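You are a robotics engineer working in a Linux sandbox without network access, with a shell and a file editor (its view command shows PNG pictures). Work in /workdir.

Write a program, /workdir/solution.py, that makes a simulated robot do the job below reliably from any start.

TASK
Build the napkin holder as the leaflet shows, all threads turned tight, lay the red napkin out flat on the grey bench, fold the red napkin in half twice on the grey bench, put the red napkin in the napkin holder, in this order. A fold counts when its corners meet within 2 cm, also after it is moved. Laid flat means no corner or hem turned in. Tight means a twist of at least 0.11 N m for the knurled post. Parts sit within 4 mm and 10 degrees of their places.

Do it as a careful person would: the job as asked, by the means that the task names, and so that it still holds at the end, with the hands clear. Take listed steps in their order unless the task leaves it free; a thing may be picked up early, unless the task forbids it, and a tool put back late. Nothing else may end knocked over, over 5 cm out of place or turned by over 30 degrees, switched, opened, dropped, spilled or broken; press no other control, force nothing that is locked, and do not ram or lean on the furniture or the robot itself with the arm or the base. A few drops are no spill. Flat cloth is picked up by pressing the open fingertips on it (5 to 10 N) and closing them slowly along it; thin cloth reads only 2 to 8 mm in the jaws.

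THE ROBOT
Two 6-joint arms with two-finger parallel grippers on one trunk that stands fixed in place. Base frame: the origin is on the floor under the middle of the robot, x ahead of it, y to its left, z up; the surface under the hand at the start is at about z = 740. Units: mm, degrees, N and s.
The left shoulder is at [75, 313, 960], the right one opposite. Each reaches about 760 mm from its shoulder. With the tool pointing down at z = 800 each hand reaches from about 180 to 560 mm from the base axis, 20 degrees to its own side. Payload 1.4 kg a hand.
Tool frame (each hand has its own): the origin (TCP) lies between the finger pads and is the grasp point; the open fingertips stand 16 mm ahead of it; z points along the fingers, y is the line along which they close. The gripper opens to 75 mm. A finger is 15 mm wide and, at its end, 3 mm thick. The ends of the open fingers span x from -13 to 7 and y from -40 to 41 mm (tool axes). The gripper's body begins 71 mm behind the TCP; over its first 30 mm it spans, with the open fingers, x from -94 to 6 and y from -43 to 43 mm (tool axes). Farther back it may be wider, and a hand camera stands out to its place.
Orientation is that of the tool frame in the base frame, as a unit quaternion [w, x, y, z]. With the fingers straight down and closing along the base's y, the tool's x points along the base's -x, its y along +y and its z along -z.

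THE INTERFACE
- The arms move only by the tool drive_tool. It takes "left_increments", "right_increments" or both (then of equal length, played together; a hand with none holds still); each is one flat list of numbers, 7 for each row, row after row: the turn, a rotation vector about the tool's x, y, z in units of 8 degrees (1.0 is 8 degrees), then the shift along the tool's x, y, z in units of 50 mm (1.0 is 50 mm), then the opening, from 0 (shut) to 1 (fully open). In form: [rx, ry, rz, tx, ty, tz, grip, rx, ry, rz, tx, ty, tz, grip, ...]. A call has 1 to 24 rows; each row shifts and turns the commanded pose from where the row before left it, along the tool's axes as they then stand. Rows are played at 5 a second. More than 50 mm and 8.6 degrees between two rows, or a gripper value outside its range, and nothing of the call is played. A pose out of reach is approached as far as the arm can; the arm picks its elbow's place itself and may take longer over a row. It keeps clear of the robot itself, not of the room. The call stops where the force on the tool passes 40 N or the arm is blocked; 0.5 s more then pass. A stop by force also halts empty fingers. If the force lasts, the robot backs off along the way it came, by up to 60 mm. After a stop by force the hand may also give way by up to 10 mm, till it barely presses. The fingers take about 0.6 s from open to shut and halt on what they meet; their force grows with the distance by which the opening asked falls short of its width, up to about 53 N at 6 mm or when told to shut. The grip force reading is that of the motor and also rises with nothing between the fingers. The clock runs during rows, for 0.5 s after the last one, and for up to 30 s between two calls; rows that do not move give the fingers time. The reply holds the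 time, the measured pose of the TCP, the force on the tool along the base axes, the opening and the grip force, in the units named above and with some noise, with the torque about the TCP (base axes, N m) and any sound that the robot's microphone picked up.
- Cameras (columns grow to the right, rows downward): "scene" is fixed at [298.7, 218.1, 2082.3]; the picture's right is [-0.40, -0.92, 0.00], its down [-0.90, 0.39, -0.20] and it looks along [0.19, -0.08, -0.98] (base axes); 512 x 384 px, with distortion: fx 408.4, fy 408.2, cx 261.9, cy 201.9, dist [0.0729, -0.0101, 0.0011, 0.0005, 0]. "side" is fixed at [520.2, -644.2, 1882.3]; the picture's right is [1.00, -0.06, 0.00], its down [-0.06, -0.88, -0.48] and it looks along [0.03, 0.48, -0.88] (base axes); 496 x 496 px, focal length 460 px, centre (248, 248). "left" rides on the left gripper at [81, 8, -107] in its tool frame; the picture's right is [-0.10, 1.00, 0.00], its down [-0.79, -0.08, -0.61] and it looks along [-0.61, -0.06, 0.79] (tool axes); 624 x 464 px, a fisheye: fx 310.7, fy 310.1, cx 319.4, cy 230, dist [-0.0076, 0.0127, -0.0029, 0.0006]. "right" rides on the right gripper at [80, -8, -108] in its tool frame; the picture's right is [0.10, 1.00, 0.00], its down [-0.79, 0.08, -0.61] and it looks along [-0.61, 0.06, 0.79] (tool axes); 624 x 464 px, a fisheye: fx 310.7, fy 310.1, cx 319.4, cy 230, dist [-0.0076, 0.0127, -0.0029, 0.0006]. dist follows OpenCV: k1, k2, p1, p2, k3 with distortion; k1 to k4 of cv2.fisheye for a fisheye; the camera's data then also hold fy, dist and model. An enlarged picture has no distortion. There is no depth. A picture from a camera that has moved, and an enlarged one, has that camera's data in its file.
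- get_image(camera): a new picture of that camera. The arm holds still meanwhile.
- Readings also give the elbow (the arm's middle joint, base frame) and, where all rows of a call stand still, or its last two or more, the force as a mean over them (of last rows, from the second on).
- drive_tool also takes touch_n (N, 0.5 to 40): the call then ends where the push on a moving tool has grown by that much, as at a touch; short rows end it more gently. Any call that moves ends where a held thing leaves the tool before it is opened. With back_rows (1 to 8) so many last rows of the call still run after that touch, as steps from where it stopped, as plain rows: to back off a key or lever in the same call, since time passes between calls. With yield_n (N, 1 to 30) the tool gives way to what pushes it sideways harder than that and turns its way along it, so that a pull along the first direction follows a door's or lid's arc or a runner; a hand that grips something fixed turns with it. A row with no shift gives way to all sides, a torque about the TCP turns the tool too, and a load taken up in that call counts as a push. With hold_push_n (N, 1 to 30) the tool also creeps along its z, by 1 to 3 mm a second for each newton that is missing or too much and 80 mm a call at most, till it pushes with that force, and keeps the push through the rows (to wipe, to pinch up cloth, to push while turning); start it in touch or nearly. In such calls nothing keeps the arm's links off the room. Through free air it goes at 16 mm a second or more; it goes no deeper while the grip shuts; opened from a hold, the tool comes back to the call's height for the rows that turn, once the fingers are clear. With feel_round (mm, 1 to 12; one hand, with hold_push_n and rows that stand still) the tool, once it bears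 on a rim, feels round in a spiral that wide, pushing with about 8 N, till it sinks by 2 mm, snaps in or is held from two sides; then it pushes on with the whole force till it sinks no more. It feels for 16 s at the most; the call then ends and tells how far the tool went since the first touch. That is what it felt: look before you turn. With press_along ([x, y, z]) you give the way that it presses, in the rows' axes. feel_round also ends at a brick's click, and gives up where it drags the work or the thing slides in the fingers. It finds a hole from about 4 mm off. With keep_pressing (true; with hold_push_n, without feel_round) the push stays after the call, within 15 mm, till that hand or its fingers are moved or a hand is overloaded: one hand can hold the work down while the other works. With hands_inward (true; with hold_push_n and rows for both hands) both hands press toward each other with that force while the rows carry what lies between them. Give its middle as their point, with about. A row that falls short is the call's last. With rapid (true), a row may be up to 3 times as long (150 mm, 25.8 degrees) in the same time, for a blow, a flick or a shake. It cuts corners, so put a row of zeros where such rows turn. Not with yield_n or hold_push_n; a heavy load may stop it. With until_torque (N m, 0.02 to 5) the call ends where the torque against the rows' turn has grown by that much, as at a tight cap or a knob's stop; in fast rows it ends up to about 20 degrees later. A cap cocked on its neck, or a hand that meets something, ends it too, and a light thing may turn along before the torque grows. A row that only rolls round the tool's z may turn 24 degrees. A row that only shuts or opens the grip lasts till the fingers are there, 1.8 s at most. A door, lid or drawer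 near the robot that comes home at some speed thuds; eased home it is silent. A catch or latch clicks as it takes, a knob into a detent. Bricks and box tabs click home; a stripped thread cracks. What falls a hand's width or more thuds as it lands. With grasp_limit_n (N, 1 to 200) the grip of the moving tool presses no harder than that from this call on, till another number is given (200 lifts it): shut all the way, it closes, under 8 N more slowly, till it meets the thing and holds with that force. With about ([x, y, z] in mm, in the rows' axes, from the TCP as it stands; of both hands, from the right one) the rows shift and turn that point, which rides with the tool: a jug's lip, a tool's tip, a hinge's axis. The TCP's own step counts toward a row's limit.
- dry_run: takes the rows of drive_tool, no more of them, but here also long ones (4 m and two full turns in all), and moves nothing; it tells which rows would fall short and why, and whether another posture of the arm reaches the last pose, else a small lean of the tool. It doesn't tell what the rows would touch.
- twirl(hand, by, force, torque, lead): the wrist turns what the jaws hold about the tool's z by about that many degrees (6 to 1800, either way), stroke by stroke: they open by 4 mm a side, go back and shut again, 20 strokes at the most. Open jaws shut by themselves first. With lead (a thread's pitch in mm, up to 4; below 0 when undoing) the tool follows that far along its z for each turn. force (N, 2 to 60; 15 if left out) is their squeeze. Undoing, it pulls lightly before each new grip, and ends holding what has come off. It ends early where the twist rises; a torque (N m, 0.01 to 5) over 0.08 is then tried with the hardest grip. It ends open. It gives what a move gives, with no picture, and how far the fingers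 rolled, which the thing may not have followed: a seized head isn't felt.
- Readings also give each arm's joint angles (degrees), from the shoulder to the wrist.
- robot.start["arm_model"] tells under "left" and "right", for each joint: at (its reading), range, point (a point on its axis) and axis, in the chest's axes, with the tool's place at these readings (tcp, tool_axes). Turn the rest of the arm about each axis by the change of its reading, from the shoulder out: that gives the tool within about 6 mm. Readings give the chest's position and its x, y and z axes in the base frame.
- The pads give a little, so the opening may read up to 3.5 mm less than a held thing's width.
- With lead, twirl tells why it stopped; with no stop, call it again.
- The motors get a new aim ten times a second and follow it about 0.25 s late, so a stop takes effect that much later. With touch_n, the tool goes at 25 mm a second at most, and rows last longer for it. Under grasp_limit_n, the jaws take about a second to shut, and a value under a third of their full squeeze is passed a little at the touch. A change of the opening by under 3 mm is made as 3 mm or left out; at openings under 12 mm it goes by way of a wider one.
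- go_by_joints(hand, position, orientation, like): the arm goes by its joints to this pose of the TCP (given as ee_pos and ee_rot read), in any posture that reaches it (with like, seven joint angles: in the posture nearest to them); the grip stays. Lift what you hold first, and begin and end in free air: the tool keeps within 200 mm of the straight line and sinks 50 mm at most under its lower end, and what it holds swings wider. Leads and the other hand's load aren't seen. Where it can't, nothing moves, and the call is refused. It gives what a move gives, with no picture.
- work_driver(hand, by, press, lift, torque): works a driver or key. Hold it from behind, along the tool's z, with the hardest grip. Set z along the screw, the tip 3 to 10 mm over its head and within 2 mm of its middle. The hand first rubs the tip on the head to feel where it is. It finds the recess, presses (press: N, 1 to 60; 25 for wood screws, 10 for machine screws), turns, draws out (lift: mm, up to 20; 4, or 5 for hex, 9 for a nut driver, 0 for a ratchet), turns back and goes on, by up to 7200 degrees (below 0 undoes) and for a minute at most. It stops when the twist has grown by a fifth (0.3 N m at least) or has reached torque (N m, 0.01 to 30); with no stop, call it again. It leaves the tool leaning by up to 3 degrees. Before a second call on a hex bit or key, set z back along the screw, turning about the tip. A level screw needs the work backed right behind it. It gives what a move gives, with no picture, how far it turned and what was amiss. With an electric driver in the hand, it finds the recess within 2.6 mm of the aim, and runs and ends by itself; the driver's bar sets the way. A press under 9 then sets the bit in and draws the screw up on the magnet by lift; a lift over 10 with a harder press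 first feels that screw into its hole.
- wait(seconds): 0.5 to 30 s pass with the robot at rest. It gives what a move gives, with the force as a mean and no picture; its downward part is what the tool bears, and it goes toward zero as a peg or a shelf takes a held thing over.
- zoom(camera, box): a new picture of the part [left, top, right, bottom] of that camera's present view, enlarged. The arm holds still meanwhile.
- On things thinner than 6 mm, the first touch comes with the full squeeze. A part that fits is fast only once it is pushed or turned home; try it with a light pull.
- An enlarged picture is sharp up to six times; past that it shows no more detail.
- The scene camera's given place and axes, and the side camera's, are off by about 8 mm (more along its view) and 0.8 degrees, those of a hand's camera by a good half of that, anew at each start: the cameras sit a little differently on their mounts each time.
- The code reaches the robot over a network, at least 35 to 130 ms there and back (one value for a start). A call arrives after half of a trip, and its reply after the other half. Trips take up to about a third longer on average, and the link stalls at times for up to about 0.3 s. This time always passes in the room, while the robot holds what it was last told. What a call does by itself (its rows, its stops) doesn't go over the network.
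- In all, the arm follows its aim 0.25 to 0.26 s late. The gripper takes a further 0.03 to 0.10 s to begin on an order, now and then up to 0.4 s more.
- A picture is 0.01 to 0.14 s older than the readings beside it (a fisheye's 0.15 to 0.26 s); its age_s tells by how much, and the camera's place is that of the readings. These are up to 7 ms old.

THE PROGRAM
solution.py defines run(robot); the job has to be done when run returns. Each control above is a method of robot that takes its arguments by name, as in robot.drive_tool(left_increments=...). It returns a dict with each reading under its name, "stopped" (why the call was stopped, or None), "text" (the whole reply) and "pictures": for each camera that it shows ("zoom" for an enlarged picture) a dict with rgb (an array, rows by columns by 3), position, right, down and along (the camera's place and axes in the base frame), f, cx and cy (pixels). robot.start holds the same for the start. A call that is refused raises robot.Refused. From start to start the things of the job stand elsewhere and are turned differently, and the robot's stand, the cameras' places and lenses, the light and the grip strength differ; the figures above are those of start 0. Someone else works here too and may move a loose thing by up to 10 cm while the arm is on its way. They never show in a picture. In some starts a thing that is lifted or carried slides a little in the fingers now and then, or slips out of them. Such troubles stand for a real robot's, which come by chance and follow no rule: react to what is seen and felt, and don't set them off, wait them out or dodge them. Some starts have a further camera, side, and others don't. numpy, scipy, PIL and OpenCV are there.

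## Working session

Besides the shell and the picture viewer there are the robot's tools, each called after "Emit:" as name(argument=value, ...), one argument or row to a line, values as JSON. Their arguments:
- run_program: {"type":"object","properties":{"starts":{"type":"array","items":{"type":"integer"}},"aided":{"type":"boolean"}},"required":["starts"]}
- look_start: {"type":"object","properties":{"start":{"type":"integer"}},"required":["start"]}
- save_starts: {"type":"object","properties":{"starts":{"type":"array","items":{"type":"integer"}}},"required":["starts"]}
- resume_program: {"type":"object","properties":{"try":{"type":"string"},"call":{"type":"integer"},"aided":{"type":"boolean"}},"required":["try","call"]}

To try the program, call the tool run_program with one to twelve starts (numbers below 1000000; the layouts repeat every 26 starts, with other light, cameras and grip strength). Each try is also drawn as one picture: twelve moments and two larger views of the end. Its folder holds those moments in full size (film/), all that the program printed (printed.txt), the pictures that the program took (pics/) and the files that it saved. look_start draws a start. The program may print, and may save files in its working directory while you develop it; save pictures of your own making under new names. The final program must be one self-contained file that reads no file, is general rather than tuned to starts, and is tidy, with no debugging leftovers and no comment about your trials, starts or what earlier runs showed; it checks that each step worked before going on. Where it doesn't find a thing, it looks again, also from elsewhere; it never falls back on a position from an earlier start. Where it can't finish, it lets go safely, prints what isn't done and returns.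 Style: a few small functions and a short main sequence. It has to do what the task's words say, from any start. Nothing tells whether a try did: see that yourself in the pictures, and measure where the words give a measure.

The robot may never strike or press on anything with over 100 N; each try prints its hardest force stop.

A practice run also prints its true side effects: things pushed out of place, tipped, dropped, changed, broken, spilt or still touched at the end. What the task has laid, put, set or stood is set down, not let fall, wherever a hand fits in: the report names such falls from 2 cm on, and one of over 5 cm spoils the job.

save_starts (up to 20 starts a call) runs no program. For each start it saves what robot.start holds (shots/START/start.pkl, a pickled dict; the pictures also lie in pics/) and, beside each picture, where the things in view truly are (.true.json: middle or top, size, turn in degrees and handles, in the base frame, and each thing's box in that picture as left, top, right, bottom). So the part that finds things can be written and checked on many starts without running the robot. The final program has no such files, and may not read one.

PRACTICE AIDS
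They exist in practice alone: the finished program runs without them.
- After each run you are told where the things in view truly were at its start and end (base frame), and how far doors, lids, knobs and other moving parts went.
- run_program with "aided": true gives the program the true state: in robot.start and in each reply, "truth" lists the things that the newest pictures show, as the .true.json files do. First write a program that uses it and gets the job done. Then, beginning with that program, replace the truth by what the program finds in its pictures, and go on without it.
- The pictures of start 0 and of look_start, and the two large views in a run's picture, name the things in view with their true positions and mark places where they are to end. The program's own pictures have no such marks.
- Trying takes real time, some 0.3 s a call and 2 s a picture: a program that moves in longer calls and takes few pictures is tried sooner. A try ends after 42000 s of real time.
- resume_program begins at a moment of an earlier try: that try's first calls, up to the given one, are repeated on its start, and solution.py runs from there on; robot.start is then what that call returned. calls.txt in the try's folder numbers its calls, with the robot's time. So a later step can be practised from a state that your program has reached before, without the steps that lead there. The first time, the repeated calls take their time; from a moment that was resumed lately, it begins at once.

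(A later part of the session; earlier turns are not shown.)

View /workdir/a.png

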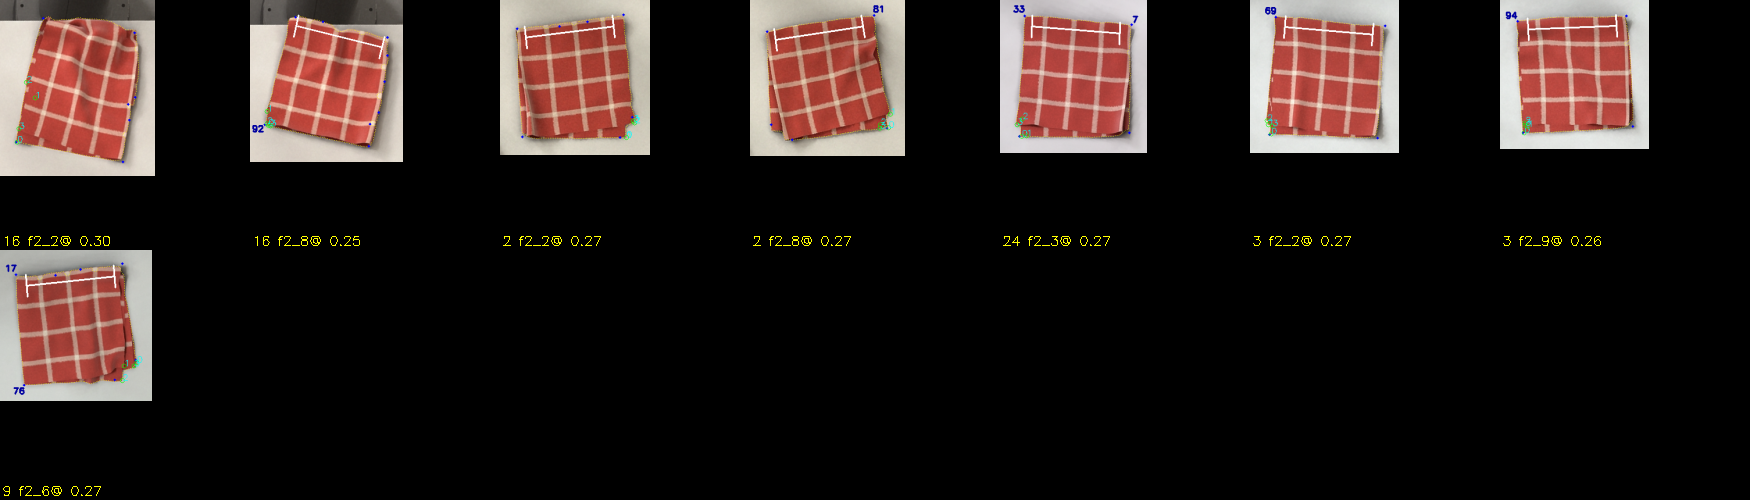

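```bash
cd /workdir; cat > tests/d1.py <<'E'
VARS = [((28, 70, True, 7, 6), (14, 52)), ((20, 72, False, 7, 6), (14, 72, False, 7, 6))]
def edge_view(room, h, name):
    v = h.picture(); z = room.rig.zoom(v, carry(h.pose, box((0,), (-48, 48), (-25, 50)))); keep(z, name)
@guard
def run(robot):
    global FOLD_KINDS
    room, _ = restore(robot, '091_start2', 108); relink(room); rig = room.rig; FOLD_KINDS = VARS[(run_no() - 104) % len(VARS)]; say(FOLD_KINDS)
    for h in rig.hands: h.squeeze = 0
    c = look(room, 't'); tag[0] = 'f2'
    d = plan_fold(room, c, -Y[:2]); mark(c, d); say('start', carry(inv(d.start), c.tc).round().astype(int).tolist(), round(d.cost))
    def tell(n):
        edge_view(room, rig.right, n); tc = tcs(room); tip = carry(rig.right.pose, FINGERTIPS)
        say(' ', n, [h.width for h in rig.hands], carry(inv(d.start), tip).round().astype(int).tolist(), carry(inv(d.start), tc).round().astype(int).tolist())
    d.shifts = pinch_up(room, c, {hand: (path[0], d.grips[hand][1]) for hand, path in d.paths(0, 1).items()}); tell('p0')
    for k, z in enumerate((35, 70, 130, 205)):
        sweep(rig, {h: [moved(p[0], z * Z + d.shifts[h])] for h, p in d.paths(0, 1).items()}, 20); tell(f'p{k + 1}')
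    sweep(rig, d.paths(5, 7), 30); rig.update(rig.robot.wait(seconds=1.0)); sweep(rig, d.paths(7, 8), 15); landing = 8 + len(d.pull.swing)
    rig.drive({hand: [(tool, 0) for tool in path] for hand, path in d.paths(8, landing).items()}, rapid=True); sweep(rig, d.paths(landing, -2), 14)
    edge_view(room, rig.right, 'p5'); tc = tcs(room); say('  down', pair_gaps(tc)[-1], offs(d, tc)); checkpoint(room, 'down', d)
E
python3 build.py tests/cloth_common.py tests/d1.py
```

```text
(no output)
```

Emit:
resume_program(
  try="091_start2",
  call=108,
  aided=true,
)

```text
start 2: the program ran to its end; ended at 275 s after 65 calls; force stops 0; side effects: napkin is still touched; picture: runs/104_start2/film.png
truly, at the start (base frame, mm): napkin holder middle [501.0, -301.0, 752.0], turned -152.0 degrees; name plate middle [334.0, 392.0, 769.0], turned -69.0 degrees; wire rail middle [491.0, 491.0, 778.0], turned -69.0 degrees; knurled post middle [388.0, 492.0, 757.0], turned -115.0 degrees; wire rail middle [517.0, 426.0, 778.0], turned -69.0 degrees; knurled post middle [673.0, 387.0, 751.0], turned 4.0 degrees; red napkin middle [492.0, 147.0, 760.0], its own corners [[519.0, 202.0, 741.0], [597.0, 111.0, 741.0], [521.0, 47.0, 741.0], [347.0, 227.0, 741.0]], 24% lying open; grey bench top [648.0, 80.0, 740.0], turned -90.0 degrees; napkin holder top [501.0, -301.0, 752.0], turned -152.0 degrees; rail board middle [453.0, 439.0, 755.0], turned -69.0 degrees
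truly, at the end (base frame, mm): napkin holder middle [501.0, -301.0, 752.0], turned -152.0 degrees; name plate middle [334.0, 392.0, 769.0], turned -69.0 degrees; wire rail middle [491.0, 491.0, 778.0], turned -69.0 degrees; knurled post middle [388.0, 492.0, 757.0], turned -115.0 degrees; wire rail middle [517.0, 426.0, 778.0], turned -69.0 degrees; knurled post middle [673.0, 387.0, 751.0], turned 4.0 degrees; red napkin middle [415.0, 12.0, 750.0], its own corners [[551.0, 60.0, 741.0], [493.0, 21.0, 741.0], [464.0, -107.0, 741.0], [434.0, -116.0, 741.0]], 27% lying open; grey bench top [648.0, 80.0, 740.0], turned -90.0 degrees; napkin holder top [501.0, -301.0, 752.0], turned -152.0 degrees; rail board middle [453.0, 439.0, 755.0], turned -69.0 degrees
((28, 70, True, 7, 6), (14, 52))
start [[188, -97, -1], [-187, -89, -1], [-186, -88, 0], [184, -99, -1]] 26
  p0 [2.1, 2.1] [-12, -65, 8] [[136, -109, -1], [-174, -85, -1], [-163, -90, -1], [116, -110, -1]]
  p1 [2.1, 2.1] [-21, -67, 30] [[119, -119, -1], [-181, -78, -1], [-170, -84, -1], [99, -119, -1]]
  p2 [2.1, 2.1] [-20, -68, 64] [[112, -115, -1], [-164, -77, -1], [-152, -83, -1], [78, -117, -1]]
  p3 [2.1, 2.1] [-22, -69, 125] [[47, -99, -1], [-113, -78, -1], [-102, -86, -1], [9, -100, -1]]
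  p4 [2.1, 2.1] [-20, -68, 201] [[-13, -12, -1], [-66, -15, -1], [-38, -88, 37], [-14, -74, 51]]
  down 211 [[223, 56, -1], [165, 17, -1], [136, -111, -1], [106, -120, -1]]
```

Emit:
resume_program(
  try="091_start2",
  call=108,
  aided=true,
)

```text
start 2: the program ran to its end; ended at 269 s after 63 calls; force stops 0; side effects: napkin is still touched; picture: runs/105_start2/film.png
truly, at the start (base frame, mm): napkin holder middle [501.0, -301.0, 752.0], turned -152.0 degrees; name plate middle [334.0, 392.0, 769.0], turned -69.0 degrees; wire rail middle [491.0, 491.0, 778.0], turned -69.0 degrees; knurled post middle [388.0, 492.0, 757.0], turned -115.0 degrees; wire rail middle [517.0, 426.0, 778.0], turned -69.0 degrees; knurled post middle [673.0, 387.0, 751.0], turned 4.0 degrees; red napkin middle [492.0, 147.0, 760.0], its own corners [[519.0, 202.0, 741.0], [597.0, 111.0, 741.0], [521.0, 47.0, 741.0], [347.0, 227.0, 741.0]], 24% lying open; grey bench top [648.0, 80.0, 740.0], turned -90.0 degrees; napkin holder top [501.0, -301.0, 752.0], turned -152.0 degrees; rail board middle [453.0, 439.0, 755.0], turned -69.0 degrees
truly, at the end (base frame, mm): napkin holder middle [501.0, -301.0, 752.0], turned -152.0 degrees; name plate middle [334.0, 392.0, 769.0], turned -69.0 degrees; wire rail middle [491.0, 491.0, 778.0], turned -69.0 degrees; knurled post middle [388.0, 492.0, 757.0], turned -115.0 degrees; wire rail middle [517.0, 426.0, 778.0], turned -69.0 degrees; knurled post middle [673.0, 387.0, 751.0], turned 4.0 degrees; red napkin middle [407.0, 2.0, 745.0], its own corners [[506.0, -95.0, 741.0], [494.0, -78.0, 741.0], [481.0, -76.0, 741.0], [487.0, -101.0, 741.0]], 25% lying open; grey bench top [648.0, 80.0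, 740.0], turned -90.0 degrees; napkin holder top [501.0, -301.0, 752.0], turned -152.0 degrees; rail board middle [453.0, 439.0, 755.0], turned -69.0 degrees
((20, 72, False, 7, 6), (14, 72, False, 7, 6))
start [[188, -93, -1], [-186, -85, -1], [-186, -84, 0], [184, -94, -1]] 22
  p0 [3.4, 3.4] [3, -66, 6] [[168, -87, -1], [-152, -88, -1], [-150, -87, 0], [149, -94, -1]]
  p1 [3.4, 3.4] [1, -63, 31] [[166, -88, -1], [-149, -89, -1], [-146, -88, 0], [145, -95, -1]]
  p2 [3.4, 3.4] [2, -65, 67] [[146, -87, -1], [-128, -87, -1], [-125, -87, 0], [125, -95, -1]]
  p3 [3.4, 3.4] [2, -65, 124] [[94, -87, -1], [-61, -86, -1], [-58, -85, 0], [74, -96, -1]]
  p4 [3.4, 3.4] [3, -65, 204] [[16, -94, 28], [-9, -83, 39], [-14, -81, 47], [34, -91, 48]]
  down 31 [[178, -99, -1], [166, -82, -1], [153, -80, -1], [159, -105, -1]]
```

```bash
cd /workdir && rm -f a.png && S=310 ./py dev/seq.py "104_start2 105_start2" p0 p1 p2 p3 p4 p5; grep -h "pinched\|before\|after" runs/104_start2/log.txt runs/105_start2/log.txt
```

```text
   pinched 1.5 [('left', 2.1)]
   after left 0.4
   before right 6.3
   pinched 1.5 [('right', 2.3)]
   after right 8.8
   pinched 3.0 [('right', 2.1)]
   after right 6.4
   pinched 0.0 [('right', 2.1)]
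   after right 4.3
   pinched 1.5 [('left', 3.4), ('right', 8.3)]
   after left -1.5
   after right -4.8
   pinched 3.0 [('right', 3.4)]
   after right 1.5
```

View /workdir/a.png

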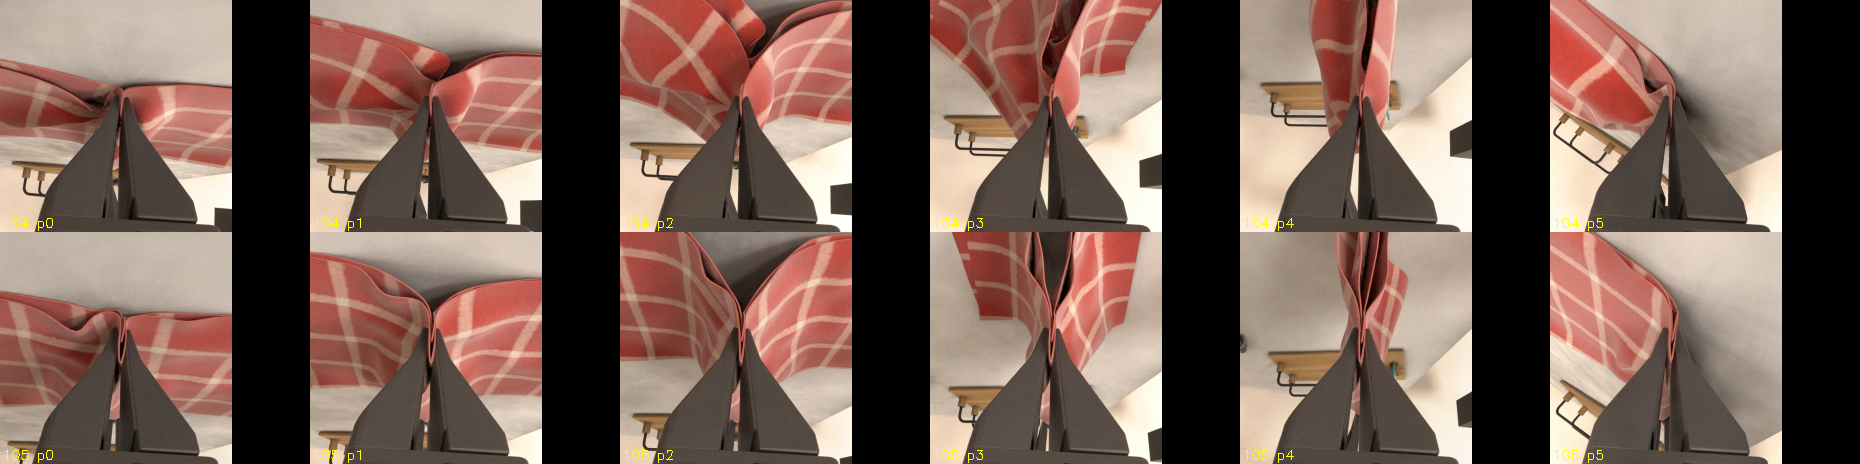

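```bash
cd /workdir && wc -l src/*.py tests/*.py dev/devtail.py && cat src/h_handling.py
```

```text
   235 src/a_geometry.py
   165 src/a_vision.py
    65 src/a_zshapes.py
   191 src/b_robot.py
   181 src/c_plan.py
   205 src/d_survey.py
   326 src/e_parts.py
   634 src/f_assemble.py
   122 src/g_cloth.py
   285 src/h_handling.py
   128 src/i_napkin.py
    35 tests/air1.py
     6 tests/asm1.py
    10 tests/asm2.py
    42 tests/batch1.py
    30 tests/calib.py
    22 tests/close.py
    34 tests/cloth0.py
    26 tests/cloth1.py
    10 tests/cloth2.py
    52 tests/cloth3.py
    62 tests/cloth_common.py
    62 tests/common.py
   131 tests/common_old.py
    19 tests/d1.py
    17 tests/dry1.py
    27 tests/dry2.py
    18 tests/dry3.py
    25 tests/edgelab.py
     9 tests/find1.py
    45 tests/flat1.py
    13 tests/flat2.py
    13 tests/flat3.py
    19 tests/flat4.py
    20 tests/fling1.py
    31 tests/fold1.py
    23 tests/fold2.py
    14 tests/fold3.py
    23 tests/fold4.py
    46 tests/fold5.py
    20 tests/hang.py
    11 tests/look3.py
    25 tests/meet1.py
    16 tests/meetlab.py
     9 tests/ob1.py
     6 tests/ob2.py
    26 tests/ob3.py
    19 tests/ob4.py
    38 tests/outback.py
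    31 tests/pinch1.py
    10 tests/pinch2.py
    45 tests/pinchlab.py
    21 tests/pl.py
    17 tests/shake1.py
    10 tests/side1.py
    16 tests/spread1.py
     8 tests/stow1.py
    17 tests/stow2.py
    10 tests/survey.py
    21 tests/twolab.py
     6 tests/twolab1.py
    34 tests/twolab2.py
    13 tests/w1.py
    42 tests/wipe.py
   115 dev/devtail.py
  4007 total


# ---------------------------------------------------------------- carrying the napkin
# Pinches hold the ends of a ridge. A ridge's pose has y along the ridge and x toward the cloth that trails.

PINCH_OPENING, PRE_LIFT = 42.0, 32.0
PLEAT, JAM = 1.1, 4.5  # closer jaws hold no pleat, and wider ones have jammed on a pleat with a flat top
LEANS = np.arange(0, 101, 2.5)
# Balls on the forearm, the wrist and the tool, which the robot keeps from those of its other arm.
GUARDS = [np.array([(215, 0, 45, 45)]), np.array([(72, 0, -82, 33), (70, 0, -52, 31), (4, 0, -10, 48)]),
          np.array([(-92, -33, -74, 12), (-92, 0, -74, 12), (-92, 33, -74, 12), (-2, 0, -15, 33), (-44, 0, -153, 33), (92, 0, -121, 10)])]

# Where a ridge goes as the hanging cloth is pulled out: back and up from its last place, and the fingers' lean toward the cloth.
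# It waits at the hang, goes through the swing at a stop per row, and slowly through the touchdown. Then the jaws open by `parting`.
# `rise` gives the shares of the way to the hang that are gone at half height, at full height, and later.
Pull = collections.namedtuple("Pull", "hang swing touchdown parting rise", defaults=[(0.2, 0.4, 0.7)])
HEM_PULL = Pull([(359, 355, 40), (359, 335, 40)], [(231, 297, 36), (124, 202, 25), (39, 91, 12)], [(-10, 44, 7), (-20, 29, 5), (-10, 10, 3), (0, 2, 0)], 55)
ROUGH_PULL = Pull([(352, 372, 0), (352, 352, 0)], [(241, 345, 0), (137, 280, -8), (59, 147, -16), (16, 52, -20)], [(0, 13, -20)], 55)
FOLD_PULL = Pull([(245, 208, 22), (245, 188, 22)], [(165, 168, 22), (100, 100, 24), (58, 46, 27)], [(28, 17, 30), (0, 10, 30)], 18)
STOW_PULL = Pull([(168, 200, 20), (168, 165, 20)], [(106, 145, 20), (57, 88, 18), (26, 42, 16)], [(10, 17, 15), (0, 10, 15)], 18, (0.05, 0.15, 0.6))


def within_reach(hand, tools, most=14.0, slack=5.0):
    """The tool poses, leaning outward about the fingertips as far as the reach needs, by `most` from one to the next."""
    tips = tools[:, :3, 3] + tools[:, :3, :3] @ FINGERTIPS
    axes = unit(np.cross((tips - shoulder(hand.side)) * [1, 1, 0], Z))

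    def leant(leans):
        turns = Rotation.from_rotvec((axes * leans[..., None]).reshape(-1, 3), degrees=True).as_matrix()
        out = np.tile(tools, (len(leans), 1, 1, 1))
        out[..., :3, :3] = turns.reshape(len(leans), -1, 3, 3) @ tools[:, :3, :3]
        out[..., :3, 3] = tips - out[..., :3, :3] @ FINGERTIPS
        return out

    room = hand.slack(leant(LEANS[:, None]))
    need = LEANS[np.argmax(room >= np.minimum(slack, room.max(0)), 0)]
    order = np.arange(len(need))
    return leant((need - most * np.abs(order[:, None] - order)).max(1)[None])[0], need


def hands_apart(rig, lefts, rights):
    """The least gap between the two arms, over pairs of tool poses: in truth, and as the robot reckons it from its motors."""
    gaps = []
    for tools in zip(lefts, rights):
        a, b = (arm_balls(hand, tool, PINCH_OPENING) for hand, tool in zip(rig.hands, tools))
        guards = [np.concatenate([*map(place_balls, arm_frames(hand.side, hand.joints(tool))[1:], GUARDS)]) for hand, tool in zip(rig.hands, tools)]
        gaps += [ball_gap(a[a[:, 3] > 7], b[b[:, 3] > 7]), ball_gap(*guards)]
    return min(gaps)


def sweep(rig, stops, step=30.0, **options):
    """Move hands together through poses, given as equally long lists."""
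    paths = {hand: [] for hand in stops}
    last = {hand: hand.aim for hand in stops}
    for goals in zip(*stops.values()):
        count = max(len(hand.line(goal, step, last[hand])) for hand, goal in zip(stops, goals))
        for hand, goal in zip(stops, goals):
            paths[hand] += [(blend(last[hand], goal, (i + 1) / count), hand.opening) for i in range(count)]
            last[hand] = goal
    return rig.drive(paths, **options)


def bench_room(room, points, overhang=0.0):
    """How far points of the bench top are from its edges and from the things on it."""
    edges = (BENCH_SIZE / 2 + overhang - np.abs(carry(inv(room.bench), points)[..., :2])).min(-1)
    things = room.clutter + [Block(room.holder, (HOLDER_HALF, HOLDER_HALF, 99)), Block(room.board, (*BOARD_HALF, 99))]
    return np.min([edges] + [block.distance(points) for block in things], 0)


def free_place(room, size, yaw, wanted, overhang=0.0):
    """A place for a rectangle of cloth, clear of other things and near a wanted point."""
    spots = carry(turn(Z, yaw), box(*(np.linspace(-s / 2, s / 2, 11) for s in size), (0,)))
    middles = box(np.arange(300, 620, 10), np.arange(-200, 240, 10), (CLOTH_Z,))
    margins = bench_room(room, middles[:, None] + spots, overhang).min(1)
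    scores = np.minimum(margins, 18 + margins / 10) - norm((middles[:, :2] - wanted) * [0.15, 0.05])
    return flat_pose(*middles[scores.argmax(), :2], yaw, CLOTH_Z)


# `skew` is that of the cloth there, to the ridge. An exact pinch is aimed by the hand's camera, and an even one has to draw in both sides alike.
# A late one waits till the other hand has raised a ridge, since a lower layer that lies flat is not drawn in with the upper.
Pinch = collections.namedtuple("Pinch", "place closing cost skew exact even opening late press pace edge", defaults=(0.0, 0.0, True, False, PINCH_OPENING, False, 12.0, 5.0, False))


class Carry:
    """A way for the hands to take the napkin by a ridge and bring that through `stops`. `pinches` gives the choices for each of its ends."""

    def __init__(self, room, pinches, inward, widest=0.0):
        self.room, self.grips, self.cost = room, {}, np.inf
        places = np.array([choices[0].place for choices in pinches])
        if len(places) == 2:
            inward = square_to(places[1] - places[0]) * np.sign(square_to(places[1] - places[0]) @ inward)
        self.start = flat_pose(*places.mean(0), heading(inward), CLOTH_Z)
        self.span = self.width = norm(places[-1] - places[0])
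        self.widest = max(widest, self.span) * (len(places) - 1)
        self.pinches = {np.sign(square_to(inward) @ (choices[0].place - places.mean(0))): choices for choices in pinches}
        self.shifts = dict.fromkeys(room.rig.hands, 0.0)

    def tools(self, hand, sign, pinch, grip, span):
        righting = swivel(Z, -pinch.skew * np.clip(np.arange(len(self.stops) - 1) / 2, 0, 1))
        tools, leans = within_reach(hand, moved(self.stops[1:] @ shift(y=sign * span / 2) @ righting @ grip, self.shifts[hand]))
        return np.r_[[self.start @ shift(y=sign * self.span / 2) @ grip], tools], leans

    def ways(self, hand, sign, most=9):
        """The cheapest ways in which a hand can carry one end: (cost, tool poses, pinch, grip)."""
        found = []
        options = [(pinch.cost + (lean / 13) ** 2, pinch, flat_pose(*pinch.place, heading(pinch.closing), CLOTH_Z) @ turn(X, lean) @ turn(Z, yaw) @ DOWN @ pose(-FINGERTIPS))
                   for pinch in self.pinches[sign] for lean in (0, 10, -10, 20, -20, 27, -27, 38, -38) for yaw in (90, -90)]
        crowding = [max(0, 280 - self.span) * max(0, 0.45 + sign * tool[:3, 2] @ self.start[:3, 1]) / 4 for _, _, tool in options]
        for (cost, pinch, tool), more in sorted(zip(options, crowding), key=lambda option: option[0][0] + option[1]):
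            cost += more * abs(sign)
            if len(found) < most and hand.slack(tool) > 2.5:
                grip = inv(self.start @ shift(y=sign * self.span / 2)) @ tool
                tools, leans = (np.concatenate(part) for part in zip(*[self.tools(hand, sign, pinch, grip, span) for span in {self.span, self.widest}]))
                margin = hand.slack(tools).min()
                if margin > 1:
                    margin = min(margin, self.room.clearance(hand, moved(tools, 8 * Z), PINCH_OPENING, other=False).min())
                if margin > 1:
                    found.append((cost + leans.max() / 6 + leans[-1] / 4 + 2 * max(0, 5 - margin), tools, pinch, grip))
        return found

    def plan(self, hand=None):
        """Choose the grips, for both hands or for the given one; the cost stays infinite where there are none."""
        hands = [hand] if hand else self.room.rig.hands
        signs = [0] if hand else [hand.side * np.sign(self.stops[:, 1, 1].sum()) for hand in hands]
        for ways in sorted(itertools.product(*map(self.ways, hands, signs)), key=lambda ways: sum(way[0] for way in ways)):
            cost = sum(way[0] for way in ways)
            if cost < self.cost and len(ways) == 2:
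                gap = hands_apart(self.room.rig, ways[0][1], ways[1][1])
                cost += np.inf if gap < 6 else max(0, 20 - gap) / 3
            if cost < self.cost:
                self.cost, self.grips = cost, {hand: (sign, *way[2:]) for hand, sign, way in zip(hands, signs, ways)}
        return self

    def paths(self, first, last=None):
        return {hand: self.tools(hand, *grip, self.width)[0][first:last] for hand, grip in self.grips.items()}


class Drape(Carry):
    """Pinch the napkin, lift it till it hangs, and pull it out on the bench. As the jaws open, the trailing finger stands still."""

    def __init__(self, room, pinches, inward, end, pull, widest=0.0):
        super().__init__(room, pinches, inward, widest)
        self.end, self.pull = end, pull
        back, height, lean = pull.hang[0]
        lift = [blend(self.start, end @ shift(back), share) @ shift(z=z) @ turn(Y, -share * lean)
                for share, z in zip((0, 0, *pull.rise, 1), (0, 50, 0.55 * height, *[height + 25] * 3))]
        lay = [end @ shift(x, 0, z) @ turn(Y, -lean) for x, z, lean in pull.hang + pull.swing + pull.touchdown]
        self.stops = np.array(lift + lay + [lay[-1] @ shift(-pull.parting / 2, 0, z) for z in (0, 50)])

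    def held(self):
        return all(hand.width > PLEAT for hand in self.grips)

    def play(self, cloth):
        rig, landing = self.room.rig, 8 + len(self.pull.swing)
        self.shifts = pinch_up(self.room, cloth, {hand: (path[0], self.grips[hand][1]) for hand, path in self.paths(0, 1).items()})
        print("   lift", sweep(rig, self.paths(1, 6), 40), [hand.width for hand in self.grips])
        if self.widest > self.span and self.held():
            self.stretch()
        sweep(rig, self.paths(6, 7))
        rig.update(rig.robot.wait(seconds=1.0))
        watch_hang(self)
        sweep(rig, self.paths(7, 8), 15)
        print("   pull", rig.drive({hand: [(tool, 0) for tool in path] for hand, path in self.paths(8, landing).items()}, rapid=True))
        print("   down", sweep(rig, self.paths(landing, -2), 14), [hand.width for hand in self.grips])
        watch_down(self)
        parting = self.pull.parting
        shares = np.linspace(0, 1, 2 + parting // 15)[1:]
        rig.drive({hand: [(blend(*path[:2], share), share * parting) for share in shares] + [(blend(*path[1:], share), parting) for share in (0, 0.4, 1)]
                   for hand, path in self.paths(-3).items()})

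    def stretch(self):
        """Move the hands apart till the soft arms begin to lag, as the cloth between them comes taut."""
        left, right = self.room.rig.hands
        lags = [norm(at(left.aim) - at(right.aim)) - norm(at(left.pose) - at(right.pose))]
        while self.width < self.widest and self.held() and lags[-1] < min(lags) + 7:
            self.width = min(self.width + 12, self.widest)
            sweep(self.room.rig, self.paths(5, 6))
            lags.append(norm(at(left.aim) - at(right.aim)) - norm(at(left.pose) - at(right.pose)))
        self.width -= max(0, lags[-1] - min(lags) - 5)
        print("   stretch", round(self.span), round(self.width), np.round(lags), left.width, right.width)


class Slide(Carry):
    """Press a fingertip of each hand on the napkin, and turn and shift it on the bench."""

    def __init__(self, room, start, end, spot):
        spots = carry(start, np.outer((1, -1), (*spot, 0)))[:, :2]
        super().__init__(room, [[Pinch(spot, way) for way in start[:2, :2].T] for spot in spots], start[:2, 0])
        self.stops = np.array([blend(self.start, end @ inv(start) @ self.start, share) for share in np.linspace(0, 1, 19)])

    def play(self, cloth):
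        rig, paths = self.room.rig, self.paths(0)
        for hand, path in paths.items():
            travel(self.room, hand, moved(path[0], 45 * Z), 0)
        sweep(rig, {hand: [moved(path[0], 6 * Z)] for hand, path in paths.items()}, 20)
        rig.settle({hand: moved(path[0], 6 * Z) for hand, path in paths.items()}, 2.0, 1)
        steps = [(0, 3, 0), (0, 0, 0), (0, 0, 2), (0, 0, 4), *((i, 0, 6) for i in range(len(self.stops))), (-1, 0, 6)]
        rig.drive({hand: [(hand.pushing(moved(path[i], rise * Z), -force * Z, FINGERTIPS), 0) for i, rise, force in steps] for hand, path in paths.items()})
        sweep(rig, {hand: [moved(hand.pose, rise * Z) for rise in (0, 10, 50)] for hand in paths}, 20)


def watch_hang(drape):
    pass


def watch_down(drape):
    pass


def drawn_to(pinch, width):
    """Where the hand stands at an opening; at an edge the inner finger stands still while the outer one pushes the hem to it."""
    return np.r_[pinch.closing, 0] * pinch.edge * -max(width, 4) / 2


def pinch_up(room, cloth, targets):
    """Pinch a pleat with each hand at its (tool pose, pinch); returns by how much the hands' own cameras corrected these."""
    for hand, (tool, pinch) in targets.items():
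        travel(room, hand, backed(moved(tool, drawn_to(pinch, pinch.opening)), 45 + 25 * pinch.late), pinch.opening)
    shifts = take_pleats(room.rig, cloth, {hand: target for hand, target in targets.items() if not target[1].late})
    if len(shifts) == 1 < len(targets):
        sweep(room.rig, {hand: [moved(hand.aim, PRE_LIFT * Z)] for hand in shifts}, 15)
        shifts.update(take_pleats(room.rig, cloth, {hand: target for hand, target in targets.items() if target[1].late}))
    if len(shifts) < len(targets):
        let_go(room.rig, dict.fromkeys(targets, PINCH_OPENING), 60)
        raise Mishap("a pinch did not take")
    return shifts


def take_pleats(rig, cloth, targets):
    """Pinch, and pinch anew where the jaws are empty, jammed, or off the middle that they are to hold; returns the corrections of all hands, or of none."""
    shifts, drawn = {hand: np.zeros(3) for hand in targets}, dict.fromkeys(targets, 0.0)
    for tilt in (1.5, 3.0, 0.0, 1.5):
        tools = {hand: moved(tool @ pose(FINGERTIPS) @ turn(X, tilt * np.sign(tool[:2, 1] @ pinch.closing) * (not pinch.even and not pinch.edge)) @ pose(-FINGERTIPS), 4 * Z + drawn_to(pinch, hand.opening))
                 for hand, (tool, pinch) in targets.items()}
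        sweep(rig, {hand: [moved(tool, shifts[hand])] for hand, tool in tools.items()}, 20)
        rig.settle({hand: moved(tool, shifts[hand]) for hand, tool in tools.items()}, 2.0, 1)
        for hand, (tool, pinch) in targets.items():
            if pinch.late and not drawn[hand]:
                miss = off_middle(hand, cloth, pinch, 5)
                print("   before", hand.name, round(miss, 1))
                shifts[hand] = np.r_[pinch.closing, 0] * (carry(hand.pose - tool, FINGERTIPS)[:2] @ pinch.closing - miss)
            elif pinch.exact and not drawn[hand]:
                shifts[hand] = seen_shift(hand, cloth, pinch.place, shifts[hand])
        if any(hand.slack(moved(tool, shifts[hand])) < 0 for hand, tool in tools.items()):
            break
        rig.settle({hand: moved(tool, shifts[hand]) for hand, tool in tools.items()}, 1.3, 3)
        openings = {hand: hand.opening for hand in targets}
        press_and_close(rig, {hand: pinch for hand, (_, pinch) in targets.items()})
        print("   pinched", tilt, [(hand.name, hand.width) for hand in tools])
        for hand, (_, pinch) in list(targets.items()):
            miss = 0.0
            if pinch.even and hand.width > PLEAT:
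                drawn[hand] += (openings[hand] - 14) / 2
                miss, openings[hand] = off_middle(hand, cloth, pinch, drawn[hand] + 5), 32
                shifts[hand] = shifts[hand] - np.r_[miss * pinch.closing, 0]
                print("   after", hand.name, round(miss, 1))
            if hand.width > PLEAT and (not pinch.even or abs(miss) < 5.5 and hand.width < JAM):
                shifts[hand] = shifts[hand] + np.r_[miss * pinch.closing, 0]
                del targets[hand], openings[hand]
        if not targets:
            return shifts
        let_go(rig, openings, 6)
    return {}


def press_and_close(rig, pinches):
    """Press the open fingertips on the cloth and close them slowly, with a jiggle that keeps the joints from sticking."""
    rests = {hand: moved(hand.aim, -6 * Z - drawn_to(pinch, hand.opening)) for hand, pinch in pinches.items()}

    def pressed(hand, width, share=1.0, jiggle=0.0):
        return hand.pushing(moved(rests[hand], drawn_to(pinches[hand], width)), -share * pinches[hand].press * Z, FINGERTIPS) @ shift(jiggle), width

    rig.drive({hand: [pressed(hand, hand.opening, share) for share in (0, 0.3, 0.6, 1, 1)] for hand in pinches})
    if rig.drive({hand: [pressed(hand, width, 1, 0.6 * (i % 2)) for i, width in enumerate([*np.arange(hand.opening, 11, -pinch.pace)[1:], 0, 0])]
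                  for hand, pinch in pinches.items()}):
        rig.drive({hand: [pressed(hand, hand.width)] * 2 + [pressed(hand, 0)] * 3 for hand in pinches})
    sweep(rig, {hand: [rest] for hand, rest in rests.items()}, 15)
    for _ in range(8):
        if any(hand.squeeze < 25 and hand.width > PLEAT for hand in pinches):
            rig.update(rig.robot.wait(seconds=0.7))


def let_go(rig, openings, height):
    rig.drive({hand: [(backed(hand.aim, by), width) for by, width in ((6, hand.opening), (6, opening), (6, opening), (height, opening))]
               for hand, opening in openings.items()})
```

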